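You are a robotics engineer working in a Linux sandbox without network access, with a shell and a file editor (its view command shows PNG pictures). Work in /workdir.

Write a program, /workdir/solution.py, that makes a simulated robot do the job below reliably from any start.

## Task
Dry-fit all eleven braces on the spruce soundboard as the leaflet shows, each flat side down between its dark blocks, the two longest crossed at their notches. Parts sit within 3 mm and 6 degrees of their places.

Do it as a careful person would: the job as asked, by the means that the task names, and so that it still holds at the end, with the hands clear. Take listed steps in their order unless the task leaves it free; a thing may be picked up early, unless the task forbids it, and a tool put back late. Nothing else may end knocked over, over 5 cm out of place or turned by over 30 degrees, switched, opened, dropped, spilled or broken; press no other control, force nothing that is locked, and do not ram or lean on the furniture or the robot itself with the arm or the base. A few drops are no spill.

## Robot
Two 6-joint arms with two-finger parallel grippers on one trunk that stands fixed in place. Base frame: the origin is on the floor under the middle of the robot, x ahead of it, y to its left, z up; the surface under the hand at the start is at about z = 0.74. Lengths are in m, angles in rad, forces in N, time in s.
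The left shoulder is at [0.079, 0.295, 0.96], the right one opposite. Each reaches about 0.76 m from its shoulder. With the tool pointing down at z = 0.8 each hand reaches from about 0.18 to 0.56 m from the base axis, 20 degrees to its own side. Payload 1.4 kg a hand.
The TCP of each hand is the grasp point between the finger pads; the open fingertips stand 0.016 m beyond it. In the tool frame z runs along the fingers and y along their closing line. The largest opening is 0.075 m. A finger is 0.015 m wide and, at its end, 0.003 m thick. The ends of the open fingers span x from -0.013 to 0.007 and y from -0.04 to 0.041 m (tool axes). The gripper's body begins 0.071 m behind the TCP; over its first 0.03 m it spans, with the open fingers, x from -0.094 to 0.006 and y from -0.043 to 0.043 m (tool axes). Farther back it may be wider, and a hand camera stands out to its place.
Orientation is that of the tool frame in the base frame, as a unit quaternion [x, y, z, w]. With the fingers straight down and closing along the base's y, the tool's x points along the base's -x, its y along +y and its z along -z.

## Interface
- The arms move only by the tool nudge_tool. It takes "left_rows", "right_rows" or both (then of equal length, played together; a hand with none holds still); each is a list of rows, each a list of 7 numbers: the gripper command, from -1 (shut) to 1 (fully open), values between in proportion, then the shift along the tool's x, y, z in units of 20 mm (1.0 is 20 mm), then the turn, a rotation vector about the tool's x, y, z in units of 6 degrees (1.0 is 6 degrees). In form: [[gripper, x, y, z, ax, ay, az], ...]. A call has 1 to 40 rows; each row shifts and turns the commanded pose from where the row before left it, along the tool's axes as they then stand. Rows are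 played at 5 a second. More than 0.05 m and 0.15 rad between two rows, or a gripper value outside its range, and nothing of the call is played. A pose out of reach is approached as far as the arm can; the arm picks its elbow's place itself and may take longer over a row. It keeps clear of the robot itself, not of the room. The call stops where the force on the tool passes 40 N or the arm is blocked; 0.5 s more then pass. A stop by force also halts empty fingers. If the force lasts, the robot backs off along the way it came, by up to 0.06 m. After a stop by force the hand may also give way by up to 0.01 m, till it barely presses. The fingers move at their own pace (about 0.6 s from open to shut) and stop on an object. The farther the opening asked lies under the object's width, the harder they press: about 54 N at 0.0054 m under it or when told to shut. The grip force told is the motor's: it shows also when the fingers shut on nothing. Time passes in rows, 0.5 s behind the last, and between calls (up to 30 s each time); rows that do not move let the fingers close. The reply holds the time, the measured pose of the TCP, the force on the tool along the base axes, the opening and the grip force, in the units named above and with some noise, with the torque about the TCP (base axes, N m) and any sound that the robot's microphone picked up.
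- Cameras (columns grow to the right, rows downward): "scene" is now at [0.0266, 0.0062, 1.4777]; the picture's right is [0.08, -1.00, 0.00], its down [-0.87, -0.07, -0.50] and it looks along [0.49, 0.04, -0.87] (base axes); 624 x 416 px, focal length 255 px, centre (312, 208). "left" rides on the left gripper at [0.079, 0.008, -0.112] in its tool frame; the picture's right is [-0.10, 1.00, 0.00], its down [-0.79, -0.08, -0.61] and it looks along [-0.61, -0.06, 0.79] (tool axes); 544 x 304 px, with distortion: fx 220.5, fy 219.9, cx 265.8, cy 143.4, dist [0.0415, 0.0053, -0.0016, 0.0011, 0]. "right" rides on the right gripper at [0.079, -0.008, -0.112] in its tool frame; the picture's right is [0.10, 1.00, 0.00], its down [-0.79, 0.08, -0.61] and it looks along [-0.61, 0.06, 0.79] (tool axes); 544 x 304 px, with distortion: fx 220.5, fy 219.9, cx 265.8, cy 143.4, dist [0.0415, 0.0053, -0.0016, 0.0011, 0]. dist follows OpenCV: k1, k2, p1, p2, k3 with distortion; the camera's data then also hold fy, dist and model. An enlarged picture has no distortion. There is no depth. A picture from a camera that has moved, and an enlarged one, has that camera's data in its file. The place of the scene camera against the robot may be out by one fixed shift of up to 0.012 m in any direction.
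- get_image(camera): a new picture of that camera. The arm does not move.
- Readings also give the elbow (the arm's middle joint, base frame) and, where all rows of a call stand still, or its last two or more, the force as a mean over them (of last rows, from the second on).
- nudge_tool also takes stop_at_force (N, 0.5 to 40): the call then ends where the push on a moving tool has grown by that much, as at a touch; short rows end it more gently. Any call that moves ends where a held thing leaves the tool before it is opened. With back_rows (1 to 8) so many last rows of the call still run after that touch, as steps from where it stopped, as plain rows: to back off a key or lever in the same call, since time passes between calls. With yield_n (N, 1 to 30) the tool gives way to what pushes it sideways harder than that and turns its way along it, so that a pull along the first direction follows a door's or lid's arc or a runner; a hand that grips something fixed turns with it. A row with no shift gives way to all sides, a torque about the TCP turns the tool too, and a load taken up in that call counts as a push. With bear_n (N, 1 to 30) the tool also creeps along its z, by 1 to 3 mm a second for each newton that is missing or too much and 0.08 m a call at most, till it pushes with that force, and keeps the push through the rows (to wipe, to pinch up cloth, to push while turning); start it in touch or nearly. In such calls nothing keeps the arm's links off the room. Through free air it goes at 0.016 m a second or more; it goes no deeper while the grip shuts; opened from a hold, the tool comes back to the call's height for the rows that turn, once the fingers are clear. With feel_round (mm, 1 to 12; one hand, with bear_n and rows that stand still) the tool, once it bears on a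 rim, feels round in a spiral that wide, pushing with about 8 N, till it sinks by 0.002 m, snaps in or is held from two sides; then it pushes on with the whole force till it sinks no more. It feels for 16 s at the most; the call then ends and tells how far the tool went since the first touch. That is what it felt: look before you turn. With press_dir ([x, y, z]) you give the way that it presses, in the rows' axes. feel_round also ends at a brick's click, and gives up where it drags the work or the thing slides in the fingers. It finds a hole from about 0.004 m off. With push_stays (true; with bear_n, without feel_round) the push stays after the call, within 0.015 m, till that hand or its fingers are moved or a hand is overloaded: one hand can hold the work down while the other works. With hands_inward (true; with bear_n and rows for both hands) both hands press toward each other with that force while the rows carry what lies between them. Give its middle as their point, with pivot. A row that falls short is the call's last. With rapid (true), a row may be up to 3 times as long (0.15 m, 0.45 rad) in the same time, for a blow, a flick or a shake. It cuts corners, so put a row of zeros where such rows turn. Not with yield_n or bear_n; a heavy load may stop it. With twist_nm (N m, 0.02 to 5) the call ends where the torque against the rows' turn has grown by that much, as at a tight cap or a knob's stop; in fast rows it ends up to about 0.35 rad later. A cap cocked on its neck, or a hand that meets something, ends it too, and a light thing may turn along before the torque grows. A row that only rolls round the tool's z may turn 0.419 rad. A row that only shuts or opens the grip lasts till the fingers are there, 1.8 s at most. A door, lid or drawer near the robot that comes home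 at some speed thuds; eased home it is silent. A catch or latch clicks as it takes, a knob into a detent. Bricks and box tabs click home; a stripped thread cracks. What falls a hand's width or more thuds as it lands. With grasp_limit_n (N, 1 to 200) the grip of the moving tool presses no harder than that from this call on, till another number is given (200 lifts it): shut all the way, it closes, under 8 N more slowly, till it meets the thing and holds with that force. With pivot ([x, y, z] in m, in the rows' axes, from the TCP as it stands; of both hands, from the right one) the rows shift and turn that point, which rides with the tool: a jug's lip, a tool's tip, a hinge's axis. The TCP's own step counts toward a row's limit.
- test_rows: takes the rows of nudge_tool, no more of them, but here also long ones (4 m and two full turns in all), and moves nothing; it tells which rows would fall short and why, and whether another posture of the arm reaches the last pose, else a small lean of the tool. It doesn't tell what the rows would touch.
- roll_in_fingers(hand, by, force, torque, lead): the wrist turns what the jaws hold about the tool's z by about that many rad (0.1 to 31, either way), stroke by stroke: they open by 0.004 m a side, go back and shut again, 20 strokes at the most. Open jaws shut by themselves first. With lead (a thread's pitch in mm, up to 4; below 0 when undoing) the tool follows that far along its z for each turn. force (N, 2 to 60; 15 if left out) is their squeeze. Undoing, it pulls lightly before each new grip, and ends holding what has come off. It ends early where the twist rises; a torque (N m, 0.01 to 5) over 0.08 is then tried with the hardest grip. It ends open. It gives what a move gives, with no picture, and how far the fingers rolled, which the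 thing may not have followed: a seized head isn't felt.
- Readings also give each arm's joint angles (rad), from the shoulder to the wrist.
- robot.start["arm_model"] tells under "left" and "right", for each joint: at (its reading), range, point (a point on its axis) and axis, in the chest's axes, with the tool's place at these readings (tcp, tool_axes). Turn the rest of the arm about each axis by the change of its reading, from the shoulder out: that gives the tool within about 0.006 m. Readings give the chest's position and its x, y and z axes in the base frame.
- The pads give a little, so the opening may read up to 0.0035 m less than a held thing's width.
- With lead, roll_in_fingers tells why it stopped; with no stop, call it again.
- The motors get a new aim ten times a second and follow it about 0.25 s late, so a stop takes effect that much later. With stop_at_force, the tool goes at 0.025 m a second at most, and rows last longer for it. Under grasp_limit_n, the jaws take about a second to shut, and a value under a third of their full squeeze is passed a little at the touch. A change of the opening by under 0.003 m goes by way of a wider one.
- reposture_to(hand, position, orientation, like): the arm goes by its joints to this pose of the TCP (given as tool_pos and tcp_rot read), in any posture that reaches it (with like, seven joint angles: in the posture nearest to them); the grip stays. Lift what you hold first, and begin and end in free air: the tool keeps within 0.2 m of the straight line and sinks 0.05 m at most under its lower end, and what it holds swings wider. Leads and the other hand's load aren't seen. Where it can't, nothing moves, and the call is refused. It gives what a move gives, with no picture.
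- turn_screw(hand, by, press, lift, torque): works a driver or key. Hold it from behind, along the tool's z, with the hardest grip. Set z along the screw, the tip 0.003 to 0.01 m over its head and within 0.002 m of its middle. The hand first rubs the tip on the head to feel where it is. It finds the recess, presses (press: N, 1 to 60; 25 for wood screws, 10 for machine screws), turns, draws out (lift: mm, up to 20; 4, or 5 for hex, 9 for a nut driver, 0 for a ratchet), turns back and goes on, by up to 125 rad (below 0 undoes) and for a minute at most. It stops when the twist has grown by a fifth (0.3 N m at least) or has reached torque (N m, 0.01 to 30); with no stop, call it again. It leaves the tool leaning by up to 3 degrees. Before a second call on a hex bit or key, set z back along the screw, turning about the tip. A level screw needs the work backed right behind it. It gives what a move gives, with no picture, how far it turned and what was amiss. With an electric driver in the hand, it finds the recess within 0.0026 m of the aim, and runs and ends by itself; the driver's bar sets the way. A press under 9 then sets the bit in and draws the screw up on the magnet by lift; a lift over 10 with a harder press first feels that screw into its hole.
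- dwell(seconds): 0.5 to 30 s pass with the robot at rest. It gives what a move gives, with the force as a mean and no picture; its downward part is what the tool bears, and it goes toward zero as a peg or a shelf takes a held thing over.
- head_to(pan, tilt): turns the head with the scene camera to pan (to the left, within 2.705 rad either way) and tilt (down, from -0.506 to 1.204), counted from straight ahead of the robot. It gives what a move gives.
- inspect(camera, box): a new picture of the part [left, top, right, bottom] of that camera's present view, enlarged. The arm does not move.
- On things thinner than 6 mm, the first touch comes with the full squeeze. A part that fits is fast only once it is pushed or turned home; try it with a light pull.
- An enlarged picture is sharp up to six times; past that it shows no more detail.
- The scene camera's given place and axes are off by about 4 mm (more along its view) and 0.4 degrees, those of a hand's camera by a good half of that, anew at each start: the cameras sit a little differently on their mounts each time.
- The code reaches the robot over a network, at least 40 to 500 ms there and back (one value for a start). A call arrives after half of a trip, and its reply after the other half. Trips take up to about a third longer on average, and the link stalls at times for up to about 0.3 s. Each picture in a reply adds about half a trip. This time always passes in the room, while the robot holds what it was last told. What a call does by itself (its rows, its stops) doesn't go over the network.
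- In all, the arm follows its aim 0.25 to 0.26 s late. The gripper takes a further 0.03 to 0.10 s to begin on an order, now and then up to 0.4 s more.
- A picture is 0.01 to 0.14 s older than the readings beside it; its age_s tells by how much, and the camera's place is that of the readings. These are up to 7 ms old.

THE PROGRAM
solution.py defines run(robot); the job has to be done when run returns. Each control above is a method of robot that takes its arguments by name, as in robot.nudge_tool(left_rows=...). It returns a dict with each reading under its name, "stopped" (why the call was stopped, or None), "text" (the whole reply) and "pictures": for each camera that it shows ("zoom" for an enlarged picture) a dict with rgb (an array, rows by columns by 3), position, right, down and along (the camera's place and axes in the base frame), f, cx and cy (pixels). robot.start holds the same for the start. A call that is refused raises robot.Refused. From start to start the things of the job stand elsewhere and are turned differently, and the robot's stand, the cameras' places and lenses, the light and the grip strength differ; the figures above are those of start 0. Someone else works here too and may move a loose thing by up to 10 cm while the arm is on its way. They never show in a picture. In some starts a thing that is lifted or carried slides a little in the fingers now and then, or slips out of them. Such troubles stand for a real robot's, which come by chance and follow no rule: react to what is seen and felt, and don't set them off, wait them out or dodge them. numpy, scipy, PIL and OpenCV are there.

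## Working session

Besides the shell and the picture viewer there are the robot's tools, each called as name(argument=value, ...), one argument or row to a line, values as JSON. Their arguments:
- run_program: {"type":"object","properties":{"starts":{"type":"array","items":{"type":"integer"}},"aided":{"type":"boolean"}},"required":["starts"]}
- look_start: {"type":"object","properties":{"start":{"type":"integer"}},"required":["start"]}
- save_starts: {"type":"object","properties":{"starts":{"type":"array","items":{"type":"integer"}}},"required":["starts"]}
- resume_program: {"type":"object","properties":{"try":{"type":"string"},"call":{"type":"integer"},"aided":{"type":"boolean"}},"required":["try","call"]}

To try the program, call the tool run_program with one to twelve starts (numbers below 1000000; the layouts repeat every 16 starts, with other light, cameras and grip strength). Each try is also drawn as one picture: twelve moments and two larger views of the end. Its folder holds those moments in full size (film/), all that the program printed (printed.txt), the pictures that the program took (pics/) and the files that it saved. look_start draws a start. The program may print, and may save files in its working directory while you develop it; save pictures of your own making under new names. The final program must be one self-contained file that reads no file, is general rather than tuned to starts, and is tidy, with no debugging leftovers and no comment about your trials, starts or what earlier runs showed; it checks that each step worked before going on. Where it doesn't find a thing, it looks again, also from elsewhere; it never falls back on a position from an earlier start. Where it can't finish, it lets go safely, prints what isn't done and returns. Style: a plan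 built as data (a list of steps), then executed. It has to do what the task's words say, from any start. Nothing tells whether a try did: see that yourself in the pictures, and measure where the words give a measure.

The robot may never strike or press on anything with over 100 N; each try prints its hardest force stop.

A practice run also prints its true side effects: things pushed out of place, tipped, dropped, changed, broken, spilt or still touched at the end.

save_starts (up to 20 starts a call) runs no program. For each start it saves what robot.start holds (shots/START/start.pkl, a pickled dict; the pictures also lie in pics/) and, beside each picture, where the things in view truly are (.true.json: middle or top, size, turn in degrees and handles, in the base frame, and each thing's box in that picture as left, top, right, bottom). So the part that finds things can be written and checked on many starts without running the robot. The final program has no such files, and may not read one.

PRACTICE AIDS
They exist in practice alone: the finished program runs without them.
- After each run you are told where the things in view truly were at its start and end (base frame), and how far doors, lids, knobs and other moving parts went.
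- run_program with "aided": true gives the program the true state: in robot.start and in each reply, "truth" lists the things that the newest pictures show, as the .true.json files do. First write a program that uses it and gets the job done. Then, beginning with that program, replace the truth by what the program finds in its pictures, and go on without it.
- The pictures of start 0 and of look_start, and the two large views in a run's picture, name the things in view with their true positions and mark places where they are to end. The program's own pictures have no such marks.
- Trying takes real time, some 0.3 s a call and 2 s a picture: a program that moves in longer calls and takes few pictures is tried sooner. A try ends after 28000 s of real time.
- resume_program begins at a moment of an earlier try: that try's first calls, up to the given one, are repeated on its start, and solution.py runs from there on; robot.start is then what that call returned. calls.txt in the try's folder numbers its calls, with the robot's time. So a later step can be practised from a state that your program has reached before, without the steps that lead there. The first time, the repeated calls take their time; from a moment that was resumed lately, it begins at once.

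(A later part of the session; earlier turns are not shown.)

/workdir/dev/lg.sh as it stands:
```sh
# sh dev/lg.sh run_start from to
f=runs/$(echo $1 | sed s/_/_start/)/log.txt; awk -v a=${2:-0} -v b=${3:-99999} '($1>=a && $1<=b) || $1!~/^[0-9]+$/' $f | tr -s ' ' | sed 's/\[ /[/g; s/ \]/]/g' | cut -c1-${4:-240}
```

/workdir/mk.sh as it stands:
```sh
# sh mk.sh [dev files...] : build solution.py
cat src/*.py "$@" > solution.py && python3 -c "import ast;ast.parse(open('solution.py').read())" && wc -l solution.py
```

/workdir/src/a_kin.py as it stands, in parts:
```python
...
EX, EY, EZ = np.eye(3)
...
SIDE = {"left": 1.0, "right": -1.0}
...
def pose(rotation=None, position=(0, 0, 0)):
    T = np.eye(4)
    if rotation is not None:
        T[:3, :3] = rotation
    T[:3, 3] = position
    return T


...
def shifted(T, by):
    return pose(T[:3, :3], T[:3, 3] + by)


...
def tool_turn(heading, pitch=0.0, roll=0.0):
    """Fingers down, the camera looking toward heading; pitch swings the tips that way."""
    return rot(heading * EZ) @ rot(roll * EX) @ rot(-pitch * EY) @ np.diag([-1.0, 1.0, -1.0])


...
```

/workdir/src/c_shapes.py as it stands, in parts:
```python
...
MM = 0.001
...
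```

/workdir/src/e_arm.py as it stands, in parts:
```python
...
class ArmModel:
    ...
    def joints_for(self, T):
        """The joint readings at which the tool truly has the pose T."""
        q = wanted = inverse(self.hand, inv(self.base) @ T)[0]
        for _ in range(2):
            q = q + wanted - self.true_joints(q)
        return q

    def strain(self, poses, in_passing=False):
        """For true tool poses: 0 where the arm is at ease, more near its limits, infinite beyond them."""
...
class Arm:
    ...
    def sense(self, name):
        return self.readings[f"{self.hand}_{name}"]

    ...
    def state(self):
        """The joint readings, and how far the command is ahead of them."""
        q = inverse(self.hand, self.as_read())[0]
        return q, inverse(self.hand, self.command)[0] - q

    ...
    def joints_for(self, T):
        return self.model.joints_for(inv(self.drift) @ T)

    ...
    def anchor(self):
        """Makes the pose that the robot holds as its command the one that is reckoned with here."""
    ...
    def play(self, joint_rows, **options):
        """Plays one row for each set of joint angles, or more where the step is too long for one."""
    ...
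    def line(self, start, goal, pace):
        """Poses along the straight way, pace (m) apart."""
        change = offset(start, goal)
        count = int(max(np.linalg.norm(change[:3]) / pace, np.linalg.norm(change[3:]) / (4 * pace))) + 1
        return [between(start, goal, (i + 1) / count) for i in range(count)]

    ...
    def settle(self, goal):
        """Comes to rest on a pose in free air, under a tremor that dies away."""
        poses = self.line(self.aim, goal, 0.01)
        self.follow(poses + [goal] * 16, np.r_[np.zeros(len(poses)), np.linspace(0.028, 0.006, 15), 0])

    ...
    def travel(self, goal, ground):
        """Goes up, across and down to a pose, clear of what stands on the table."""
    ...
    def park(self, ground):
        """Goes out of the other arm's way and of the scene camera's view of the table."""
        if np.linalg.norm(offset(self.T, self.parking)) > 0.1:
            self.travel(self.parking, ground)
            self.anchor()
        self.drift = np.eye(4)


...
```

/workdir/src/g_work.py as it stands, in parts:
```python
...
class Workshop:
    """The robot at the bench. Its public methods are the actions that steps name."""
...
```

```bash
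cd /workdir && ls runs/ && du -sh runs && sh dev/lg.sh 012_5 0 9999 200
```

```text
002_start1
003_start3
004_start3
005_start0
005_start12
005_start4
005_start6
006_start3
006_start4
007_start4
008_start0
008_start1
008_start2
008_start3
008_start4
008_start5
008_start6
008_start7
009_start10
009_start11
009_start12
009_start13
009_start14
009_start15
009_start8
009_start9
010_start0
010_start3
010_start9
011_start0
011_start9
012_start0
012_start12
012_start17
012_start3
012_start5
012_start7
774M	runs
 16 14 survey ........... board [513.9 102.9] missing []
 43 106 calib left 12 [0.4 0.3 0.3 1.1 1.2 0.9]
 71 194 calib right 12 [0.6 0.6 0.5 2.2 2.4 1.6]
 71 194 == PICK long cross brace L-9/-0 q0 roll0 c0.0 [508.7 393.2 750.2]
 76 208 examine 224/230 221/228 309/320 0.81 0.81 0.86 moved [0.2 0.5 0.3 0.2 0.8] roll 1 drift [0.1 -0.1 -0.3] TRUE d[8 4] z750-766(750-767) t0
 80 228 close: off [-1.5 0.5 -2.9 -0.8 -5. 0.4] gap 7.2 of 8.0 F 32.2
 81 231 == INSERT
 84 237 inhand 65/72 91/98 0.51 0.62 slid [-1.7 -0.6 -0.2 0.6 -0.1] ends [1.5 2.8 9. 32.4 29.8] TRUE d[10 3] z790-810(790-807) t2
 85 243 settle ends [0.4 -0.4 1. 27.1 26.2] F [1.6, -1.4, 0.3]
 87 243 inhand 63/72 88/91 0.51 0.62 slid [-0.1 0.3 0.3 0.1 0.1] ends [-1.1 -1.1 -0.4 27.7 26.3] TRUE d[9 4] z787-804(786-803) t1
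 88 250 creep ends [-0.6 -0.9 -2.4 0.3 -0.2] F [-1.2, -1.0, 3.1]
 90 250 inhand 67/71 80/87 0.52 0.61 slid [-0.4 0.5 -0.2 -0.3 0.2] ends [0.6 -0.8 -1.2 0.3 0.3] TRUE d[9 3] z760-779(760-776) t1
 97 265 examine 96/104 177/208 268/281 0.64 0.66 0.85 moved [0.4 0.3 0.5 0. 0.4] roll 4 drift [0.1 -0. 0.2] SEAT [0.4 0.3 0.5 0. 0.4] TRUE d[9 3] z760-776(760-776) t0
 107 274 survey X.......... board [0. -0. 0.] missing []
 107 274 == PICK short cross brace R+0/27 q0 roll0 c0.2 [514.4 -195.5 750.1]
 112 292 examine 185/185 199/200 276/289 0.81 0.85 0.81 moved [0.6 0. -0.5 -0.3 1.] roll -1 drift [-0.4 -0.1 -0.] TRUE d[9 3] z750-766(750-766) t0
 116 311 close: off [-2.4 -0.5 -1.7 0.8 -4.5 1.7] gap 6.9 of 8.0 F 33.0
 117 313 == PUT [350. 200. 740.]
 120 320 inhand 68/70 167/170 0.55 0.72 slid [-0.2 -0.5 0.6 -0.2 0.3] ends [0.7 7.1 4. 66.5 65.8] TRUE d[8 3] z806-822(806-822) t1
 122 328 creep ends [0.8 4.4 3.1 2.8 1.8] F [-1.6, -2.7, -0.1]
 135 347 survey X.......... board [-0. 0. -0.] missing []
 135 347 == PICK short cross brace L-17/14 q0 roll0 c0.2 [351.8 200.7 740.]
 140 365 examine 239/241 174/189 300/302 0.88 0.73 0.90 moved [0.4 -0.4 -0.1 1.3 0.6] roll 1 drift [-0.3 0.1 -0.1] TRUE d[8 3] z740-756(741-757) t0
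 144 386 close: off [-0.6 1.1 0.4 -1.2 -2.5 0.4] gap 7.0 of 8.0 F 41.4
 145 388 == INSERT
 149 398 inhand 61/63 223/234 0.57 0.85 slid [-0.4 0.3 -0.4 0.2 -0.2] ends [-0.8 -9.3 -3.1 46.5 44.] TRUE d[9 4] z803-821(804-821) t1
 150 403 settle ends [1.5 -0.9 -1.1 23.8 25.] F [-2.4, 1.8, -0.8]
 152 403 inhand 53/61 214/231 0.52 0.83 slid [-1. -0.5 -0.7 0.7 -0.2] ends [-0.2 -0.8 -1. 24.8 24.7] TRUE d[9 4] z784-801(785-801) t0
 153 411 creep ends [-1.5 -1.9 -1.2 3.6 0.4] F [2.7, -0.9, -0.4]
 155 411 inhand 51/56 198/209 0.51 0.85 slid [1.2 0.8 0.3 -0.7 0.6] ends [-0.5 0.1 -0.8 2.1 0.8] TRUE d[9 3] z760-777(761-777) t0
 156 415 creep ends [-1.2 2. 0.7 1.1 0.] F [2.8, -1.5, 2.1]
 158 415 inhand 53/56 201/207 0.50 0.81 slid [-0.1 -0.3 0.3 -0. -0.4] ends [-0.6 -0.2 -0. 1.2 -0.3] TRUE d[8 4] z760-776(760-776) t0
 165 427 examine 177/188 183/196 271/280 0.73 0.79 0.83 moved [-0.6 -0.4 -0. 0.5 -0.5] roll 2 drift [-0.1 0.3 -0.1] SEAT [-0.6 -0.4 -0. 0.5 -0.5] TRUE d[9 4] z760-776(759-776) t0
 176 440 survey XX......... board [-0. -0. -0.1] missing []
 176 440 == PICK flat neck graft R-3/14 q0 roll0 c0.6 [585.6 -333.9 739.9]
 181 460 examine 136/141 119/121 132/138 0.84 0.89 0.82 moved [-4.9 3.4 1.9 8.8 4.3] roll 9 drift [-0.6 -0.1 -0.1] TRUE d[9 3] z740-760(742-758) t16
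 185 480 close: off [-1. 1.9 -2.2 1.6 -6.7 -3.9] gap 14.0 of 15.0 F 22.3
 186 483 == PUT [350. 140. 740.]
 189 491 inhand 54/70 47/63 0.61 0.54 slid [-0. -1. -0.6 -0.4 -0.4] ends [-4.8 0.7 -0.2 51.3 49.6] TRUE d[10 2] z787-800(789-800) t13
 191 498 creep ends [0.6 -2.7 -3.4 3. 4.] F [0.4, -1.2, 0.1]
 204 515 survey XX......... board [0. -0. -0.] missing []
 204 515 == PICK flat neck graft L+3/-0 q0 roll0 c0.0 [351.8 142.2 740.]
 209 533 examine 59/65 138/142 138/138 0.66 0.82 0.93 moved [0.1 0.2 0.4 0.8 0.7] roll 1 drift [0.1 0. 0.1] TRUE d[9 3] z740-749(741-750) t0
 213 553 close: off [-0.3 -0.4 -1.1 -0.2 -0.1 1.6] gap 14.2 of 15.0 F 21.0
 214 555 == INSERT
 217 562 inhand 65/65 67/70 0.76 0.72 slid [-0.2 -0.1 -0.1 0.3 0.1] ends [-1.5 6.2 3.7 44.8 42.6] TRUE d[8 4] z802-813(803-813) t1
 218 568 settle ends [1.5 1.1 0.7 24.9 25.3] F [-3.6, 0.1, 0.7]
 220 568 inhand 59/65 60/70 0.66 0.68 slid [0. 0. 0.1 0.2 0.2] ends [1.4 0.2 0.2 25.1 25.5] TRUE d[8 3] z784-794(785-794) t0
 221 575 creep ends [-0.8 0.2 0.4 0.6 0.] F [-0.8, 1.1, 1.4]
 223 575 inhand 54/64 62/62 0.72 0.71 slid [-0. 0.2 0.1 0.1 0.1] ends [0.1 0.6 0.3 0.5 0.1] TRUE d[9 3] z760-769(760-769) t0
 230 590 examine 111/112 133/142 125/127 0.79 0.84 0.87 moved [-0.3 0.2 -0.2 0.1 -0.5] roll 0 drift [-0.5 0.5 0.2] SEAT [-0.3 0.2 -0.2 0.1 -0.5] TRUE d[9 4] z760-769(759-769) t0
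 240 599 survey XXX........ board [0. 0. -0.] missing []
 240 599 == PICK thick shoulder bar L-39/0 q0 roll0 c0.2 [398.6 538.4 740.1]
 245 616 examine 183/194 197/216 194/201 0.85 0.78 0.88 moved [-0.6 -1.6 -0.9 2.4 1.1] roll -1 drift [-0.8 -0.3 0.6] TRUE d[8 4] z740-757(742-759) t0
 249 637 close: off [1.7 1.6 -0.5 -4.8 0.2 -2.5] gap 11.3 of 12.0 F 23.3
 250 640 == INSERT
 253 645 inhand 57/57 66/66 0.64 0.64 slid [-1.1 0.1 -0.2 -0.2 0.] ends [1.6 2. 1.2 41.3 44.6] TRUE d[8 3] z800-821(801-821) t1
 254 650 settle ends [-0.2 -0.3 -1.3 24.7 24.6] F [-2.8, -0.1, 0.2]
 256 650 inhand 53/57 65/65 0.58 0.63 slid [0. 0.1 -0.1 -0.1 0.] ends [0.1 0.8 0.6 24.6 24.3] TRUE d[8 3] z784-801(784-802) t0
 257 658 creep ends [0.7 0.1 0.2 0.1 0.9] F [1.9, 0.4, 0.7]
 259 658 inhand 56/57 56/56 0.61 0.63 slid [0. -0.1 0. 0. 0.2] ends [0.2 -0.4 -0.6 -0.1 0.3] TRUE d[8 3] z760-777(760-777) t0
 266 673 examine 109/112 185/196 175/195 0.74 0.80 0.82 moved [0.2 -0.5 -0.1 0. 0.2] roll 0 drift [0.5 -0.1 -0.] SEAT [0.2 -0.5 -0.1 0. 0.2] TRUE d[8 3] z760-777(760-777) t0
 276 683 survey XXXX....... board [-0. 0. -0.] missing []
 276 683 == PICK long tone bar R-19/44 q0 roll0 c0.7 [703.7 -241.2 747.1]
 282 704 examine 0/0 147/153 168/178 0.26 0.84 0.81 moved [-0.7 0.4 1.1 0.9 0.1] roll 0 drift [0. -0.6 -0.9] TRUE d[10 4] z740-770(740-766) t5
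 286 722 close: off [-1.3 0.7 -1.7 -2.9 -1.1 -0.7] gap 6.0 of 7.0 F 23.1
 287 724 == INSERT
 290 731 inhand 39/57 0/0 0.49 0.26 slid [0.9 -0.1 0.1 0.1 -0.] ends [-1.3 -3.3 -3. 31.3 26.8] TRUE d[9 3] z787-806(787-805) t2
 291 736 settle ends [-0.5 -1.2 -1.5 21.8 20.9] F [0.8, 0.7, 0.6]
 293 736 inhand 40/56 0/0 0.49 0.26 slid [-0.1 -0. 0.1 0. 0.] ends [-1.3 0.3 0.6 22.3 21.2] TRUE d[10 3] z781-797(781-797) t0
 294 744 creep ends [1.1 0.4 -0. 0.3 1.7] F [-2.7, -1.7, 2.4]
 296 744 inhand 31/48 0/0 0.50 0.26 slid [-0.6 -0.1 -0. -0.1 0.] ends [0.6 -0.4 -0.5 -0.1 1.4] TRUE d[9 3] z760-777(760-776) t1
 303 757 examine 0/0 138/166 147/169 0.26 0.72 0.82 moved [0.5 -0.4 -0.2 -0.1 0.1] roll 0 drift [0.2 0. 0.2] SEAT [0.5 -0.4 -0.2 -0.1 0.1] TRUE d[9 3] z760-775(760-775) t0
 313 768 survey XXXXX...... board [0. 0. -0.] missing []
 313 768 == PICK medium tone bar R-16/14 q0 roll0 c0.1 [443.2 -362.6 745.9]
 318 785 examine 128/144 157/158 152/154 0.78 0.87 0.91 moved [0.1 -0.1 0.1 1.7 1.5] roll 3 drift [-0.9 -0.4 -0.7] TRUE d[9 2] z740-766(741-764) t5
 322 804 close: off [-0.1 0.6 -1.5 -8.1 -1.2 0.6] gap 6.2 of 7.0 F 27.4
 323 806 == INSERT
 326 813 inhand 52/53 0/0 0.68 0.26 slid [0.6 -0.1 -0.1 0. 0.] ends [4.2 -1.6 -3.7 44.4 47.2] TRUE d[8 3] z803-820(804-820) t1
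 327 819 settle ends [-0.8 0.3 0.1 24.6 24.5] F [-2.5, -1.8, -0.4]
 329 819 inhand 52/53 0/0 0.66 0.26 slid [0. 0. 0.1 0. 0.] ends [-0.9 0.4 0.6 24.2 24.] TRUE d[8 4] z783-797(784-798) t0
 330 826 creep ends [0.2 0.7 1.4 1.8 2.5] F [-1.7, -0.1, 1.4]
 332 826 inhand 51/51 0/0 0.62 0.26 slid [-0.6 -0.6 -0.7 -0. -0.] ends [-0.4 -0.2 0. 1.6 2.1] TRUE d[8 2] z760-777(762-776) t1
 333 830 creep ends [0.3 -0.4 -0.1 2.1 2.] F [0.0, -0.3, 1.7]
 335 830 inhand 52/53 0/0 0.60 0.26 slid [-0.2 0.2 0.1 -0. -0.] ends [-0.2 0.2 0.5 2. 1.9] TRUE d[8 2] z760-777(762-776) t1
 336 834 creep ends [-0.3 0.1 0.2 1.9 1.8] F [-0.7, 0.5, 1.3]
 338 834 inhand 52/53 0/0 0.59 0.26 slid [-0. -0.2 -0.3 -0. -0.] ends [-0.2 -0.1 0.3 2. 1.9] TRUE d[8 2] z760-777(762-776) t1
 339 838 creep ends [-0. -0.9 -0.6 2. 1.4] F [0.9, 1.2, 3.9]
 341 838 inhand 52/53 0/0 0.58 0.26 slid [-0.1 0.1 0. -0. -0.] ends [-0.4 -0.1 0.3 2. 1.6] TRUE d[8 2] z760-777(762-776) t1
 342 842 creep ends [-0.9 1.1 1.8 1.9 1.7] F [-1.6, -1.4, 2.1]
 344 842 inhand 49/51 0/0 0.61 0.26 slid [-0. -0.1 -0.3 0. -0.] ends [-0.5 -0.2 -0.1 2.1 1.8] TRUE d[8 2] z760-777(762-776) t1
 345 846 creep ends [-0.3 -0.1 0. 2.8 1.9] F [-1.3, 0.4, 2.3]
 352 858 examine 36/36 130/158 142/145 0.59 0.74 0.86 moved [-0.1 0.4 0.2 0.2 -0.2] roll 3 drift [-0. 0.3 0.2] SEAT [-0.1 0.4 0.2 0.2 -0.2] TRUE d[9 3] z760-774(760-774) t0
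 363 870 survey XXXXXX..... board [0. 0. 0.1] missing []
 363 870 == PICK short tone bar L-13/14 q0 roll46 c4.6 [775.8 446.3 740.]
 369 892 examine 116/116 96/96 116/116 0.93 0.88 0.85 moved [0.4 -0.4 -1. 0.6 1.2] roll 2 drift [-0.2 -0.2 -0.3] TRUE d[9 4] z740-753(741-754) t0
 374 914 SETBACK the fingers did not get hold of the short tone bar
 374 914 close: off [-4.5 5.3 -1.4 -11.2 -4.2 6.2] gap 19.0 of 7.0 F 0.1
 385 928 survey XXXXXX..... board [0. 0. 0.] missing []
 385 928 == PICK short tone bar L-13/37 q0 roll53 c5.2 [779.6 447. 741.1]
 391 950 examine 86/91 87/118 111/114 0.79 0.76 0.88 moved [0.6 -2.7 -4. 3.5 4.2] roll -92 drift [-0.1 -0.2 0.3] TRUE d[9 4] z740-747(741-749) t90
 391 950 SETBACK no clear way for the left arm
 402 966 survey XXXXXX..... board [-0. 0. -0.] missing []
 410 966 survey XXXXXX..... board [0. -0. -0.] missing []
 418 966 survey XXXXXX..... board [-0. -0. 0.] missing []
 418 966 GIVE UP the short tone bar could not be seated
 418 966 == PICK long finger brace L-0/44 q0 roll0 c0.6 [396.7 489.1 750.]
 423 993 examine 47/48 66/68 59/61 0.73 0.80 0.82 moved [-0.7 -0.5 -0.2 0.3 -0.] roll -0 drift [-0.2 -0.1 -0.5] TRUE d[8 4] z750-762(750-762) t0
 427 1013 close: off [-0.9 -0.8 -0.6 4.2 2. -0.3] gap 5.5 of 6.0 F 23.6
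 428 1015 == INSERT
 432 1028 inhand 18/25 0/0 0.48 0.25 slid [0.1 0.1 0.1 0. 0.] ends [3.5 -0.1 -0.3 45.5 44.9] TRUE d[9 3] z805-817(805-817) t1
 433 1034 settle ends [-1.3 -0.4 -0.3 24.3 24.4] F [-2.9, 2.7, 0.7]
 435 1034 inhand 19/25 0/0 0.51 0.25 slid [1.2 0.1 0.1 0.1 0.1] ends [0.9 -0.2 -0.1 25.2 25.2] TRUE d[9 4] z785-797(785-797) t0
 436 1042 creep ends [2.7 0.1 -0.1 2. 2.4] F [-4.9, 2.5, 0.4]
 438 1042 inhand 0/0 0/0 0.25 0.25 slid [0. 0. -0. 0. 0.] ends [1.3 -0.4 -0.6 1.1 1.5] TRUE d[10 4] z761-773(761-773) t0
 445 1056 examine 0/0 48/48 42/46 0.25 0.66 0.65 moved [-0.8 0.9 -0.1 1.1 -0.5] roll 2 drift [0.2 -0.1 -0.4] SEAT [-0.8 0.9 -0.1 1.1 -0.5] TRUE d[8 4] z760-772(759-773) t0
 455 1067 survey XXXXXX.X... board [0. -0. -0.] missing []
 455 1067 == PICK long finger brace L+6/0 q0 roll0 c0.1 [486.6 475.9 750.2]
 460 1086 examine 75/76 76/76 71/72 0.90 0.88 0.86 moved [-0.2 -0.1 -0.2 0.4 0.2] roll -1 drift [-0.2 0.2 -0.3] TRUE d[8 4] z750-762(750-763) t0
 464 1109 close: off [-0.9 -0.7 -3.5 2.3 -7.5 2.4] gap 5.6 of 6.0 F 23.3
 465 1111 == INSERT
 468 1116 inhand 37/37 38/39 0.74 0.73 slid [0.6 0.5 0.4 0.1 0.1] ends [-3.7 -2.6 -2. 34.9 33.6] TRUE d[9 4] z793-807(794-807) t1
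 469 1121 settle ends [-0.8 0.4 0.8 22.5 22.2] F [-1.4, -0.1, 0.1]
 471 1121 inhand 37/37 38/38 0.71 0.71 slid [-0. -0.1 -0.1 -0.1 -0.1] ends [0.5 -1.2 -1.2 22.9 22.7] TRUE d[9 4] z782-795(783-795) t1
 472 1129 creep ends [1.1 0. -0.2 0.3 0.6] F [-2.6, 0.7, 0.0]
 474 1129 inhand 32/33 27/31 0.66 0.63 slid [0.1 -0. 0. -0. -0.] ends [0.9 0.4 0.6 -0.2 0.] TRUE d[9 4] z760-772(760-772) t1
 481 1142 examine 48/53 64/70 61/61 0.76 0.70 0.78 moved [0.3 -0.1 0.8 0.7 -0.6] roll -0 drift [0.2 -0.3 -0.1] SEAT [0.3 -0.1 0.8 0.7 -0.6] TRUE d[9 4] z760-772(759-772) t0
 491 1152 survey XXXXXX.XX.. board [-0. -0. 0.] missing []
 491 1152 == PICK short finger brace R-4/37 q0 roll0 c1.0 [403.3 -225.1 750.]
 496 1171 examine 16/18 59/60 58/60 0.55 0.84 0.81 moved [-0.2 0.1 -0. 0.3 -0.] roll -1 drift [-0.5 0.5 -0.6] TRUE d[9 3] z750-762(750-762) t0
 500 1189 close: off [0.6 -0.9 0.5 1.9 1.2 -1.4] gap 5.5 of 6.0 F 23.3
 501 1192 == INSERT
 504 1200 inhand 9/10 2/2 0.42 0.30 slid [-0. -0.2 -0.2 0. 0.] ends [1. -8. -9.2 49.4 50.4] TRUE d[10 3] z809-822(809-822) t1
 505 1206 settle ends [0.1 -0.2 -0.2 26.3 26.2] F [0.5, 0.4, -0.2]
 507 1206 inhand 11/13 2/2 0.49 0.29 slid [1. -0.1 -0.1 0.1 0.1] ends [1.5 0.3 0.3 26.4 26.4] TRUE d[10 4] z785-798(786-798) t1
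 508 1214 creep ends [2.3 -0.5 -0.5 -0.7 -0.3] F [-0.8, -0.1, 2.4]
 510 1214 inhand 0/0 0/0 0.24 0.25 slid [0. 0. -0. 0. 0.] ends [2.8 -0.8 -0.8 -0.1 0.4] TRUE d[11 4] z760-772(760-772) t0
 517 1226 examine 11/13 33/35 17/30 0.40 0.70 0.49 moved [-2.6 0.1 -0.6 10.4 9.4] roll 180 drift [0.6 0.4 0.] TRUE d[6 1] z760-772(758-770) t0
 517 1226 SETBACK the short finger brace is not down between its blocks
 528 1240 survey XXXXXX.XX.. board [0. 0. 0.] missing []
 528 1240 == PICK short finger brace L-0/-14 q0 roll0 c0.1 [381.7 440.3 749.9]
 533 1258 examine 53/53 62/62 53/53 0.88 0.90 0.90 moved [-0.2 -0.3 -0.3 0.3 0.] roll -1 drift [-0.2 0.3 -0.3] TRUE d[8 4] z750-762(750-762) t0
 537 1279 close: off [0.2 -0.9 -0.4 0.2 2.3 -1.7] gap 5.9 of 6.0 F 23.8
 538 1282 == PUT [335. 40. 740.]
 541 1286 inhand 23/23 22/22 0.64 0.67 slid [-0. 0.1 0.1 -0.2 -0.2] ends [1.9 1.6 2.3 62.2 62.9] TRUE d[9 3] z801-813(802-815) t1
 543 1294 creep ends [0.3 1.6 1.6 1.8 1.9] F [-0.4, -1.0, 0.4]
 556 1309 survey XXXXXX.XX.. board [0. -0. -0.] missing []
 556 1309 == PICK short finger brace L+0/0 q0 roll0 c0.0 [335.6 38.4 740.]
 561 1333 examine 9/9 62/62 56/60 0.55 0.89 0.84 moved [-0.2 -0.1 -0.1 0.6 0.8] roll -1 drift [0.1 -0.4 0.1] TRUE d[9 4] z740-752(741-753) t0
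 565 1354 close: off [0.4 0.3 -2.5 -1.3 -1.2 1.] gap 5.7 of 6.0 F 24.1
 566 1356 == PUT [335. -60. 740.]
 569 1360 inhand 21/22 14/22 0.59 0.38 slid [0.7 0.1 0.1 -0.1 -0.1] ends [1.4 4.2 3.9 63.4 64.3] TRUE d[9 4] z803-816(803-816) t1
 571 1368 creep ends [0.3 -0.1 0. 0. 0.2] F [0.4, 0.8, 0.8]
 584 1384 survey XXXXXX.XX.. board [-0. -0. -0.] missing []
 584 1384 == PICK short finger brace R+0/-0 q0 roll0 c0.0 [334.7 -60.2 740.]
 589 1407 examine 0/0 62/62 51/52 0.25 0.86 0.88 moved [-0.1 -0.4 -0.5 0.5 0.1] roll -0 drift [-0.2 0.6 0.1] TRUE d[8 3] z740-752(740-752) t0
 593 1428 close: off [-0.4 -0.1 -1. 3.3 -3.3 2.7] gap 5.9 of 6.0 F 23.8
 594 1430 == PUT [335. 20. 740.]
 597 1434 inhand 17/21 19/20 0.56 0.62 slid [-1.3 0.2 0.3 0.2 0.3] ends [-1.1 3.2 3.3 64.6 63.8] TRUE d[9 3] z804-817(804-816) t1
 599 1441 creep ends [0.3 1.6 1.3 0.2 -0.1] F [1.1, 1.3, 1.3]
 612 1456 survey XXXXXX.XX.. board [-0. 0. 0.] missing []
 612 1456 GIVE UP the short finger brace could not be seated
 612 1456 == PICK short finger brace R+0/-0 q0 roll0 c0.0 [334.3 19.6 740.]
 617 1476 examine 24/24 62/62 58/60 0.72 0.80 0.87 moved [0.1 -0.5 -0.4 1.2 1.4] roll -1 drift [0.2 -0.2 -0.2] TRUE d[8 3] z740-752(741-753) t0
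 621 1495 close: off [-0.6 -0.3 -2.1 1. -4.7 2.] gap 5.9 of 6.0 F 24.0
 622 1498 == INSERT
 625 1504 inhand 20/23 25/25 0.59 0.68 slid [0.1 -0.1 -0.1 0. 0.] ends [5.5 -2.8 -1.9 45.5 46.2] TRUE d[9 3] z805-818(805-818) t1
 626 1509 settle ends [0.6 0.4 0.4 25.2 25.1] F [-1.9, -1.8, 0.3]
 628 1509 inhand 23/23 21/23 0.63 0.64 slid [0.1 0.3 0.3 0.1 0.1] ends [-0.2 0.9 0.9 25.2 25.1] TRUE d[8 3] z784-797(785-797) t1
 629 1517 creep ends [-0.1 -0.4 -0.5 0.6 0.7] F [-1.4, -1.7, 0.3]
 631 1517 inhand 22/23 16/16 0.61 0.61 slid [0.1 0. 0. 0. 0.] ends [0.8 -0.2 -0.3 0.3 0.5] TRUE d[9 3] z760-772(760-772) t0
 638 1530 examine 44/44 53/61 40/45 0.82 0.81 0.69 moved [0.7 -0.7 -0.4 -0. 0.1] roll -1 drift [0.2 0. -0.2] SEAT [0.7 -0.7 -0.4 -0. 0.1] TRUE d[9 3] z760-772(760-772) t0
 648 1540 survey XXXXXX.XX.X board [0. -0. 0.] missing []
```

```bash
cd /workdir && cat dev/lib.py dev/v.py dev/tr.py dev/par.sh; ls dev
```

```text
import pickle,sys,glob,time
sys.path.insert(0,'dev');from plot import *
for _f in sorted(glob.glob('src/*.py')): exec(compile(open(_f).read(),_f,'exec'))
np.set_printoptions(precision=2,suppress=True,linewidth=170,sign=' ')
def camT(p): return pose(orthonormal(np.array([p['right'],p['down'],p['along']]).T),p['position'])
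def sv(s): return pickle.load(open('runs/%s_start%d/sv.pkl'%('008' if s<8 else '009',s),'rb'))
def draw(SS,k=1):
    im=cv2.resize(SS[0].view.rgb.astype('u1'),None,fx=k,fy=k,interpolation=cv2.INTER_CUBIC)
    for S in SS:
      px=S.view.project(apply(S.body.T,S.points))[0]
      for p,m in zip(px,S.miss): cv2.circle(im,tuple(np.round((p+.5)*k-.5).astype(int).tolist()),1,(0,255,0) if abs(m)<1 else (255,0,0),-1)
    return im[...,::-1]
import json,os
for _f in('dev/a.png','dev/b.png'):
    if os.path.exists(_f): os.remove(_f)
def truth(s):
    th={}
    for t in sv(s)['truth']+[t for c in['scene','left','right'] for t in json.load(open(f'shots/{s}/pics/000_{c}.true.json'))['things']]:
        if not any(u['name']==t['name'] and np.linalg.norm(np.subtract(u['centre'],t['centre']))<.01 for u in th.values()): th[len(th)]=t
    return list(th.values())
def crop(S,k=3,m=25,size=None):
    S=S if isinstance(S,list) else [S];v=S[0].view
    px=v.project(apply(S[0].body.T,S[0].shape.edges[:,0]))[0];lo=np.clip(px.min(0)-m,0,np.array(v.rgb.shape[1::-1])-30).astype(int);hi=np.maximum(px.max(0)+m,lo+30).astype(int)
    im=v.rgb[lo[1]:hi[1],lo[0]:hi[0]].astype('u1')
    if size: k=min(size[0]/im.shape[1],size[1]/im.shape[0],4)
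    im=cv2.resize(im,None,fx=k,fy=k,interpolation=cv2.INTER_CUBIC)
    for s in S:
      for p,e in zip(v.project(apply(s.body.T,s.points))[0],s.miss): cv2.circle(im,tuple(np.round((p-lo+.5)*k-.5).astype(int).tolist()),1,(0,255,0) if abs(e)<1 else (255,0,0),-1)
    return im[...,::-1].copy()
def bench_of(s):
    b=Bench();b.scene_error,b.soundboard,b.trays,Ts,h,b.clear=pickle.load(open('/tmp/bench%d.pkl'%s,'rb'));b.ground=Relief(h)
    for r,T in zip(b.braces,Ts): r.T=T
    return b
class FakeRobot:
    def __init__(s,k): s.start=pickle.load(open('shots/%d/start.pkl'%k,'rb'))
def arms_of(s):
    r=FakeRobot(s);return {h:Arm(r,h,dict(r.start)) for h in HANDS}
def looks(run):
    out=[]
    with open(glob.glob('runs/%s/looks.pkl'%run.replace('_','_start'))[0],'rb') as f:
        try:
            while 1: out.append(pickle.load(f))
        except (EOFError,pickle.UnpicklingError): return out
SH={s.shape.name:s.shape for s in LEAFLET_ORDER};SH['blocks']=BLOCKS
def view_of(d):
    v=View(dict(rgb=cv2.imdecode(d['jpg'],1)[...,::-1],f=d['f'],cx=d['centre'][0]+.5,cy=d['centre'][1]+.5),Body(d['T']));v.hidden=cv2.imdecode(d['hidden'],0);SS=[]
    for n,T,p,m in d['S']:
        s=Sighting(v,SH[n],Body(T));s.points,s.miss=p,m;SS.append(s)
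    return v,SS
def show(d,k=1):
    v,SS=view_of(d);im=draw(SS,k).copy();c,_=cv2.findContours(cv2.resize(v.hidden,im.shape[1::-1],interpolation=0),cv2.RETR_LIST,cv2.CHAIN_APPROX_NONE);cv2.drawContours(im,c,-1,(255,255,0),1);return im
exec(open('dev/lib.py').read())
L=looks(sys.argv[1]);k=float(sys.argv[2]);ims=[]
for c in map(int,sys.argv[3:]):
    l=min(L,key=lambda l:abs(l['call']-c));ims+=[show(d,k) for d in l['views']]
grid(ims,1 if ims[0].shape[1]>1000 else 2)
exec(open('dev/lib.py').read())
for l in looks(sys.argv[1]):
    if int(sys.argv[2])<=l['call']<=int(sys.argv[3]): print(l['call'],l['tag'],[(t['name'][:9],t['centre'],t['yaw'],t['tilt']) for t in l['truth'] if any(k in t['name'] for k in sys.argv[4:])])
export OMP_NUM_THREADS=1 OPENBLAS_NUM_THREADS=1; python3 $1 0 1 2 3 4 5 6 7 > /tmp/o1 2>&1 & python3 $1 8 9 10 11 12 13 14 15 > /tmp/o2 2>&1; wait; cat /tmp/o1 /tmp/o2
all.png
an2.py
ba.py
board.npy
boardfit.py
exp1.py
exp2.py
exp3.py
exp4.py
exp_base.py
few.py
fing.py
geom.pkl
hooks.py
kin.py
kin2.py
lg.sh
lib.py
m12.png
m3.png
mkb.py
mont.py
old_fit.py
par.sh
plot.py
pnp.pkl
pnp.py
prof.py
side.py
side2.py
t1.py
t10.py
t2.py
t3.py
t4.py
t5.py
t6.py
t7.py
t8.py
t9.py
tab.py
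tr.py
v.py
x1.py
```

```bash
cd /workdir && for s in 12 17; do echo "#### $s"; sh dev/lg.sh 012_$s 0 9999 170 | grep -v -E "^ ?[0-9]+ [0-9]+ (examine|inhand|settle|survey|close)" ; done
```

```text
#### 12
 43 100 calib left 12 [0.3 0.4 0.3 1.2 1.3 1.]
 70 186 calib right 12 [0.4 0.2 0.4 0.9 2. 1.3]
 70 186 == PICK long cross brace L+0/44 q0 roll0 c0.6 [486.7 242.1 750.2]
 80 229 == HANDOVER R-100/27 q0 roll0 c0.0 [498.1 29.5 802.7]
 92 272 == INSERT
 99 290 creep ends [1.4 -1.8 -2.3 -0.4 2.9] F [0.2, -0.3, 0.9]
 118 310 == PICK short cross brace R+9/14 q0 roll0 c0.1 [530.4 -355.4 750.]
 128 347 == INSERT
 135 367 creep ends [-0.7 -0.3 -0.3 0.9 0.6] F [3.5, 2.8, 1.9]
 155 392 == PICK flat neck graft R-36/14 q0 roll0 c0.6 [398.5 -301.9 740.1]
 165 428 == PUT [335. 0. 740.]
 170 440 creep ends [-0.6 -1.4 -1.8 0.1 0.6] F [-1.8, -0.6, -0.1]
 182 453 == PICK flat neck graft L+3/-0 q0 roll0 c0.0 [335.8 -36.4 740.4]
 192 496 == INSERT
 199 514 creep ends [-0.8 0.2 -0.1 0.3 0.2] F [0.5, -0.3, 0.5]
 218 535 == PICK thick shoulder bar L-61/14 q1 roll0 c0.6 [377.4 213.8 746.1]
 228 573 == HANDOVER R+39/27 q0 roll0 c0.0 [414.8 34.9 807.3]
 240 615 == INSERT
 248 638 creep ends [0.6 -1.2 -0.7 -0.1 -1.] F [-2.2, -3.0, 0.9]
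 268 664 == PICK long tone bar R-29/14 q0 roll0 c0.2 [587.7 -409.1 750.]
 278 703 == INSERT
 285 720 creep ends [3.2 -1.7 -2.5 0.3 2.7] F [-3.6, -1.7, 1.1]
 288 724 creep ends [1. 0.8 1.4 -0.3 1.9] F [-1.7, 0.4, 1.7]
 307 745 == PICK medium tone bar R-39/14 q1 roll0 c0.5 [371. -478.9 743.5]
 317 785 == HANDOVER L+20/14 q0 roll0 c0.0 [431.7 35. 805.8]
 329 829 == PUT [335. 0. 740.]
 334 841 creep ends [-1.6 -0.6 -0.4 6.1 5.3] F [-0.5, 1.0, 2.5]
 346 854 == PICK medium tone bar R-16/0 q0 roll0 c0.1 [335.9 -1.1 740.]
 356 891 == INSERT
 363 909 creep ends [0.4 -0.2 -1. 0.9 1.3] F [2.1, -0.4, 1.4]
 382 931 == PICK short tone bar L+0/0 q0 roll0 c0.0 [390.2 399.7 740.1]
 392 967 == PUT [335. 0. 740.]
 397 979 creep ends [-1. 0.6 0.9 0.9 1.] F [0.6, 0.3, 1.7]
 409 992 == PICK short tone bar R+3/-0 q0 roll0 c0.0 [334.8 -0.4 740.]
 419 1034 == INSERT
 426 1052 creep ends [-0.2 -0.6 -0.7 0.5 0.4] F [-1.5, 0.4, 0.1]
 445 1076 == PICK long finger brace L+0/0 q0 roll0 c0.0 [476.3 338.1 750.1]
 455 1113 == PUT [335. 0. 740.]
 460 1125 creep ends [0.7 0.6 0.4 0.4 0.6] F [0.5, 0.1, 0.5]
 473 1140 == PICK long finger brace R+0/27 q0 roll0 c0.2 [335.6 -0.7 740.]
 483 1178 == INSERT
 490 1196 creep ends [-1.8 1.2 1.2 -0.3 -0.8] F [-5.2, -1.8, 0.1]
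 510 1220 == PICK long finger brace L+0/14 q0 roll0 c0.1 [374. 337.5 750.]
 520 1254 == INSERT
 527 1274 creep ends [2.2 -1.6 -1.9 9.7 10.4] F [-3.9, 2.8, 2.6]
 530 1278 creep ends [2.1 -0.8 -0.8 8.8 10.1] F [-3.3, 1.8, 3.6]
 533 1281 creep ends [-0. 1.3 1.4 1. 1.8] F [-0.7, 0.6, 1.4]
 553 1306 == PICK short finger brace R-4/27 q0 roll0 c0.3 [421.2 -393.3 750.1]
 563 1340 == INSERT
 570 1359 creep ends [1.9 0.2 0.1 0.1 0.4] F [1.7, 2.0, 0.5]
 590 1383 == PICK short finger brace L+0/14 q0 roll0 c0.1 [371.4 289.4 750.]
 600 1417 == INSERT
 607 1437 creep ends [1.6 2.1 2.3 0.7 1.1] F [-2.3, 3.2, 1.0]
#### 17
 44 118 calib left 12 [0.4 0.4 0.4 1.4 1.5 1.3]
 71 205 calib right 12 [0.4 0.5 0.5 1.9 1.2 1.]
 71 205 == PICK long cross brace L+0/-0 q0 roll0 c0.0 [460.8 333.2 750.2]
 81 238 == INSERT
 89 262 creep ends [0.3 -0.9 -0.6 0.5 1.1] F [0.9, -0.3, 2.5]
 108 283 == PICK short cross brace R-17/27 q0 roll0 c0.2 [448.7 -217. 750.1]
 118 318 == INSERT
 126 341 creep ends [-1.8 -4. -5.8 5.2 3.1] F [2.9, 3.1, 3.1]
 129 346 creep ends [-0.7 -2.8 -3.9 7.9 5.5] F [0.0, 0.6, 3.0]
 132 350 creep ends [-1.8 2. -0.8 2.8 2.5] F [2.3, 2.1, 0.7]
 135 354 creep ends [-0.5 2.2 0.8 1.8 1.2] F [-2.5, -3.2, -0.1]
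 138 358 creep ends [-0.5 1.8 -0.2 1.6 -1.] F [2.0, 2.3, -0.5]
 158 385 == PICK flat neck graft R-3/0 q0 roll0 c0.0 [327.9 -349.9 748.3]
 168 426 == PUT [305. 60. 740.]
 173 442 creep ends [0.6 -1.6 -1.9 0.2 0.8] F [-0.2, 0.2, -0.8]
 186 458 == PICK flat neck graft L+3/-0 q0 roll0 c0.0 [304.9 59.8 740.]
 196 497 == INSERT
 203 516 creep ends [-1.2 -0.4 -0.2 1.3 0.3] F [-1.2, 1.0, 1.5]
 223 541 == PICK thick shoulder bar L-39/0 q0 roll0 c0.2 [508.7 385.7 750.1]
 233 580 == INSERT
 240 596 creep ends [0.4 -0.7 -1. -0.2 1.3] F [-0.7, 0.3, 0.6]
 259 617 == PICK long tone bar R-29/0 q0 roll0 c0.2 [446.6 -427.5 740.]
 269 655 == INSERT
 276 673 creep ends [-0. -0.7 -1.3 -0.5 -0.5] F [-0.9, -0.8, 2.1]
 295 695 == PICK medium tone bar R-16/0 q0 roll0 c0.1 [505.4 -314.7 750.]
 305 735 == INSERT
 312 751 creep ends [0.3 -0. -0.2 0. -0.3] F [1.5, 0.2, 2.1]
 332 775 == PICK short tone bar L-13/14 q3 roll0 c0.1 [483.6 486.2 743.6]
 339 809 TEXT nudge_tool left hand out of reach, approached as far as the arm can: row 2 (row 2: joint 4 at its end (1 is at the shoulder); short by 0.011 m and 0.0 rad)
 339 809 SETBACK the left arm did not get there: it fell short
 350 821 == PICK short tone bar L-9/48 q0 roll0 c0.7 [483.8 485.3 744.8]
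 360 861 == INSERT
 368 886 creep ends [-0.2 -1. -1.3 0.8 1.5] F [-2.1, 2.8, 0.1]
 388 913 == PICK long finger brace L+0/-27 q0 roll0 c0.2 [336.8 438.5 750.]
 398 949 == INSERT
 406 973 creep ends [-2.8 -0.5 -0.2 0.4 -0.] F [-0.9, 0.4, 1.7]
 425 995 == PICK long finger brace L+0/0 q0 roll0 c0.0 [442.8 428.2 750.]
 435 1029 == INSERT
 442 1049 creep ends [0.7 0.7 0.7 0.8 1.1] F [-0.8, 0.8, 1.5]
 461 1069 == PICK short finger brace R+0/27 q0 roll0 c0.2 [404.2 -273.3 750.]
 471 1108 == INSERT
 478 1129 creep ends [3.5 -0.4 -0.3 0.9 1.5] F [3.0, 0.1, -0.6]
 498 1152 == PICK short finger brace L+0/0 q0 roll0 c0.0 [342.1 371.2 750.]
 508 1190 == INSERT
 515 1209 creep ends [0.7 -0.8 -0.7 0.9 1.] F [0.3, 0.0, 1.0]
```

```bash
cd /workdir && cat > dev/exp5.py <<'EOF'
import pickle
def run(robot):
    w = Workshop(robot)
    for a in w.arms.values(): a.anchor()
    for a in w.arms.values(): a.park(w.bench.ground)
    rnd = np.random.default_rng(int(robot.start['left_tool_pos'][0]*1e4)); out = []
    a = w.arms['left' if rnd.random() < .5 else 'right']
    def rec(tag, goal):
        q, lead = a.state(); out.append(dict(tag=tag, goal=goal, T=a.T, q=q, lead=lead, qg=a.joints_for(goal), F=a.sense('ft_force'), M=a.sense('ft_torque'), hand=a.hand))
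        return a.joints_for(goal) - a.joints_for(a.T)
    def go(poses, trem, bias):
        sw = np.asarray(trem) * (-1.0) ** np.arange(len(poses))
        a.play([a.joints_for(T) + bias + s * a.SHAKE for T, s in zip(poses, sw)])
    for k in range(7):
        while 1:
            ang = -SIDE[a.hand] * rnd.uniform(0, .8); r = rnd.uniform(.3, .68)
            T = pose(tool_turn(ang + rnd.uniform(-1.5, 1.5), rnd.uniform(0, .84)), a.model.shoulder[:3, 3] * [1, 1, 0] + [r * math.cos(ang), r * math.sin(ang), .82])
            if a.model.strain(T) < .8: break
        for v, (t0, corr, gain) in enumerate([(.013, [.013, .013, .01, .007, .004, 0], .7), (.018, [.018, .016, .014, .012, .01, .007, .004, 0], .6), (.013, [0, 0], 1.), (.013, [.007, .007, .005, .003, 0], 1.)]):
          try:
            a.travel(shifted(T, [rnd.uniform(-.02, 0), rnd.uniform(-.02, .02), .045]), w.bench.ground)
            up = shifted(T, .016 * EZ); a.settle(up); bias = .7 * rec((v, 0), up)
            P = a.line(up, T, 1.5 * MM); go(P + [T] * 8, np.r_[np.full(len(P) + 2, t0), np.linspace(t0, .004, 5), 0], bias)
            for i in range(3):
                bias = bias + gain * rec((v, i + 1), T); go([T] * len(corr), corr, bias)
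            rec((v, 4), T)
          except Setback as e: print(e); a.anchor()
    pickle.dump(out, open('exp5.pkl', 'wb'))
EOF
sh mk.sh dev/exp5.py; rm -rf runs/00[2-7]*/pics runs/01*/pics; for s in 0 3 7; do sh dev/lg.sh 012_$s 0 9999 100 | grep survey | awk '{printf "%s %s %s %s | ", $1,$6,$7,$8}'; echo; done
```

```text
1896 solution.py
16 [410.9 43.4] missing | 107 [0. -0. 0.] | 128 [0. 0. 0.] | 
16 [562.3 50.4] missing | 120 [0. -0. 0.] | 182 [-0. 0. -0.1] | 205 [0. 0. 0.] | 
16 [501.4 53.4] missing | 107 [0. -0. 0.] | 156 [0. -0. -0.] | 177 [-0.9 6.1 -3.7] | 205 [0. -0. -0.] | 250 [-0. 0. 0.] | 286 [-0. 0. -0.] | 336 [0. 0. -0.] | 372 [-0. 0. 0.] | 392 [0. 0. 0.] | 443 [0. -0. 0.1] | 479 [-0. 0. -0.] | 506 [0. -0. 0.1] | 546 [0. -0. -0.1] | 565 [-0. -0. 0.] | 625 [0. 0. -0.1] | 665 [-0. -0. -0.] | 692 [-0. -0. 0.] | 720 [-0. -0. -0.] | 748 [0. 0. 0.] | 785 [0. 0. 0.] | 
```

run_program(
  starts=[0,3,5,7],
  aided=true,
)

```text
start 0: the program ran to its end; ended at 501 s after 174 calls; force stops 0; side effects: none; picture: runs/013_start0/film.png
truly, at the start (base frame, m): long cross brace middle [0.404, 0.364, 0.758], turned -5.0 degrees; thick shoulder bar middle [0.46, 0.407, 0.758], turned -5.0 degrees; short finger brace middle [0.294, 0.422, 0.756], turned -5.0 degrees; short tone bar middle [0.357, 0.528, 0.752], turned 84.0 degrees; long finger brace middle [0.403, 0.461, 0.756], turned -5.0 degrees; long finger brace middle [0.301, 0.47, 0.756], turned -5.0 degrees; short cross brace middle [0.387, -0.232, 0.758], turned -163.0 degrees; long tone bar middle [0.425, -0.423, 0.747], turned 152.0 degrees; short finger brace middle [0.295, -0.287, 0.756], turned 0.0 degrees; medium tone bar middle [0.59, -0.282, 0.753], turned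 120.0 degrees; flat neck graft middle [0.312, -0.335, 0.754], turned 0.0 degrees; spruce soundboard middle [0.405, 0.05, 0.752], turned -90.0 degrees; grey brace board middle [0.408, 0.412, 0.747], turned -95.0 degrees; black brace board middle [0.4, -0.287, 0.747], turned -90.0 degrees; bracing leaflet middle [0.697, 0.024, 0.873], turned -91.0 degrees
truly, at the end (base frame, m): long cross brace middle [0.404, 0.364, 0.758], turned -5.0 degrees; thick shoulder bar middle [0.46, 0.407, 0.758], turned -5.0 degrees; short finger brace middle [0.294, 0.422, 0.756], turned -5.0 degrees; short tone bar middle [0.357, 0.528, 0.752], turned 84.0 degrees; long finger brace middle [0.403, 0.461, 0.756], turned -5.0 degrees; long finger brace middle [0.301, 0.47, 0.756], turned -5.0 degrees; short cross brace middle [0.387, -0.232, 0.758], turned -163.0 degrees; long tone bar middle [0.425, -0.423, 0.747], turned 152.0 degrees; short finger brace middle [0.295, -0.287, 0.756], turned 0.0 degrees; medium tone bar middle [0.59, -0.282, 0.753], turned 120.0 degrees; flat neck graft middle [0.312, -0.335, 0.754], turned 0.0 degrees; black brace board middle [0.4, -0.287, 0.747], turned -90.0 degrees; spruce soundboard middle [0.405, 0.05, 0.752], turned -90.0 degrees; grey brace board middle [0.408, 0.412, 0.747], turned -95.0 degrees; bracing leaflet middle [0.716, 0.026, 0.873], turned -88.0 degrees

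start 3: the program ran to its end; ended at 466 s after 174 calls; force stops 0; side effects: none; picture: runs/013_start3/film.png
truly, at the start (base frame, m): long cross brace middle [0.546, 0.32, 0.758], turned 1.0 degrees; thick shoulder bar middle [0.664, 0.508, 0.748], turned -168.0 degrees; short finger brace middle [0.453, 0.358, 0.756], turned -118.0 degrees; short tone bar middle [0.406, 0.569, 0.746], turned -135.0 degrees; long finger brace middle [0.534, 0.416, 0.756], turned 1.0 degrees; long finger brace middle [0.432, 0.414, 0.756], turned 1.0 degrees; short cross brace middle [0.55, -0.239, 0.758], turned 0.0 degrees; long tone bar middle [0.55, -0.192, 0.747], turned 0.0 degrees; short finger brace middle [0.445, -0.287, 0.756], turned 0.0 degrees; medium tone bar middle [0.601, -0.432, 0.747], turned 42.0 degrees; flat neck graft middle [0.45, -0.428, 0.744], turned 80.0 degrees; grey brace board middle [0.545, 0.368, 0.747], turned -89.0 degrees; black brace board middle [0.55, -0.287, 0.747], turned -90.0 degrees
truly, at the end (base frame, m): long cross brace middle [0.546, 0.32, 0.758], turned 1.0 degrees; thick shoulder bar middle [0.664, 0.508, 0.748], turned -168.0 degrees; short finger brace middle [0.453, 0.358, 0.756], turned -118.0 degrees; short tone bar middle [0.406, 0.569, 0.746], turned -135.0 degrees; long finger brace middle [0.534, 0.416, 0.756], turned 1.0 degrees; long finger brace middle [0.432, 0.414, 0.756], turned 1.0 degrees; short cross brace middle [0.55, -0.239, 0.758], turned 0.0 degrees; long tone bar middle [0.55, -0.192, 0.747], turned 0.0 degrees; short finger brace middle [0.445, -0.287, 0.756], turned 0.0 degrees; medium tone bar middle [0.601, -0.432, 0.747], turned 42.0 degrees; flat neck graft middle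 [0.45, -0.428, 0.744], turned 80.0 degrees; black brace board middle [0.55, -0.287, 0.747], turned -90.0 degrees; spruce soundboard middle [0.555, 0.05, 0.752], turned -90.0 degrees

start 5: the program ran to its end; ended at 510 s after 174 calls; force stops 0; side effects: none; picture: runs/013_start5/film.png
truly, at the start (base frame, m): long cross brace middle [0.5, 0.389, 0.758], turned 0.0 degrees; thick shoulder bar middle [0.39, 0.534, 0.748], turned -9.0 degrees; short finger brace middle [0.373, 0.437, 0.756], turned -178.0 degrees; short tone bar middle [0.766, 0.442, 0.746], turned -77.0 degrees; long finger brace middle [0.478, 0.472, 0.756], turned 22.0 degrees; long finger brace middle [0.388, 0.485, 0.756], turned 0.0 degrees; short cross brace middle [0.505, -0.198, 0.758], turned 2.0 degrees; long tone bar middle [0.694, -0.244, 0.755], turned -20.0 degrees; short finger brace middle [0.394, -0.228, 0.756], turned 175.0 degrees; medium tone bar middle [0.434, -0.366, 0.753], turned -66.0 degrees; flat neck graft middle [0.572, -0.334, 0.75], turned 171.0 degrees; grey brace board middle [0.5, 0.437, 0.747], turned -90.0 degrees; black brace board middle [0.507, -0.246, 0.747], turned -88.0 degrees
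truly, at the end (base frame, m): long cross brace middle [0.5, 0.389, 0.758], turned 0.0 degrees; thick shoulder bar middle [0.39, 0.534, 0.748], turned -9.0 degrees; short finger brace middle [0.373, 0.437, 0.756], turned -178.0 degrees; short tone bar middle [0.766, 0.442, 0.746], turned -77.0 degrees; long finger brace middle [0.478, 0.472, 0.756], turned 22.0 degrees; long finger brace middle [0.388, 0.485, 0.756], turned 0.0 degrees; short cross brace middle [0.505, -0.198, 0.758], turned 2.0 degrees; long tone bar middle [0.694, -0.244, 0.755], turned -20.0 degrees; short finger brace middle [0.394, -0.228, 0.756], turned 175.0 degrees; medium tone bar middle [0.434, -0.366, 0.753], turned -66.0 degrees; flat neck graft middle [0.572, -0.334, 0.75], turned 171.0 degrees; spruce soundboard middle [0.505, 0.1, 0.752], turned -90.0 degrees; grey brace board middle [0.5, 0.437, 0.747], turned -90.0 degrees; bracing leaflet middle [0.842, 0.083, 0.873], turned -76.0 degrees; black brace board middle [0.507, -0.246, 0.747], turned -88.0 degrees

start 7: the program ran to its end; ended at 491 s after 176 calls; force stops 0; side effects: none; picture: runs/013_start7/film.png
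truly, at the start (base frame, m): long cross brace middle [0.5, 0.342, 0.758], turned 10.0 degrees; thick shoulder bar middle [0.543, 0.399, 0.758], turned 10.0 degrees; short finger brace middle [0.378, 0.37, 0.756], turned 10.0 degrees; short tone bar middle [0.647, 0.491, 0.746], turned -57.0 degrees; long finger brace middle [0.488, 0.415, 0.753], turned 22.0 degrees; long finger brace middle [0.373, 0.418, 0.756], turned 10.0 degrees; short cross brace middle [0.483, -0.225, 0.758], turned -3.0 degrees; long tone bar middle [0.542, -0.276, 0.757], turned -3.0 degrees; short finger brace middle [0.375, -0.268, 0.756], turned -3.0 degrees; medium tone bar middle [0.391, -0.419, 0.747], turned 137.0 degrees; flat neck graft middle [0.556, -0.444, 0.744], turned 63.0 degrees; grey brace board middle [0.492, 0.39, 0.747], turned -80.0 degrees; black brace board middle [0.48, -0.273, 0.747], turned -93.0 degrees
truly, at the end (base frame, m): long cross brace middle [0.5, 0.342, 0.758], turned 10.0 degrees; thick shoulder bar middle [0.543, 0.399, 0.758], turned 10.0 degrees; short finger brace middle [0.378, 0.37, 0.756], turned 10.0 degrees; short tone bar middle [0.647, 0.491, 0.746], turned -57.0 degrees; long finger brace middle [0.488, 0.415, 0.753], turned 22.0 degrees; long finger brace middle [0.373, 0.418, 0.756], turned 10.0 degrees; short cross brace middle [0.483, -0.225, 0.758], turned -3.0 degrees; long tone bar middle [0.542, -0.276, 0.757], turned -3.0 degrees; short finger brace middle [0.375, -0.268, 0.756], turned -3.0 degrees; medium tone bar middle [0.391, -0.419, 0.747], turned 137.0 degrees; flat neck graft middle [0.556, -0.444, 0.744], turned 63.0 degrees; spruce soundboard middle [0.505, 0.05, 0.752], turned -90.0 degrees; grey brace board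 middle [0.492, 0.39, 0.747], turned -80.0 degrees
the left arm did not get there: it fell short
the left arm did not get there: it fell short
the left arm did not get there: it fell short
the left arm did not get there: it fell short
```

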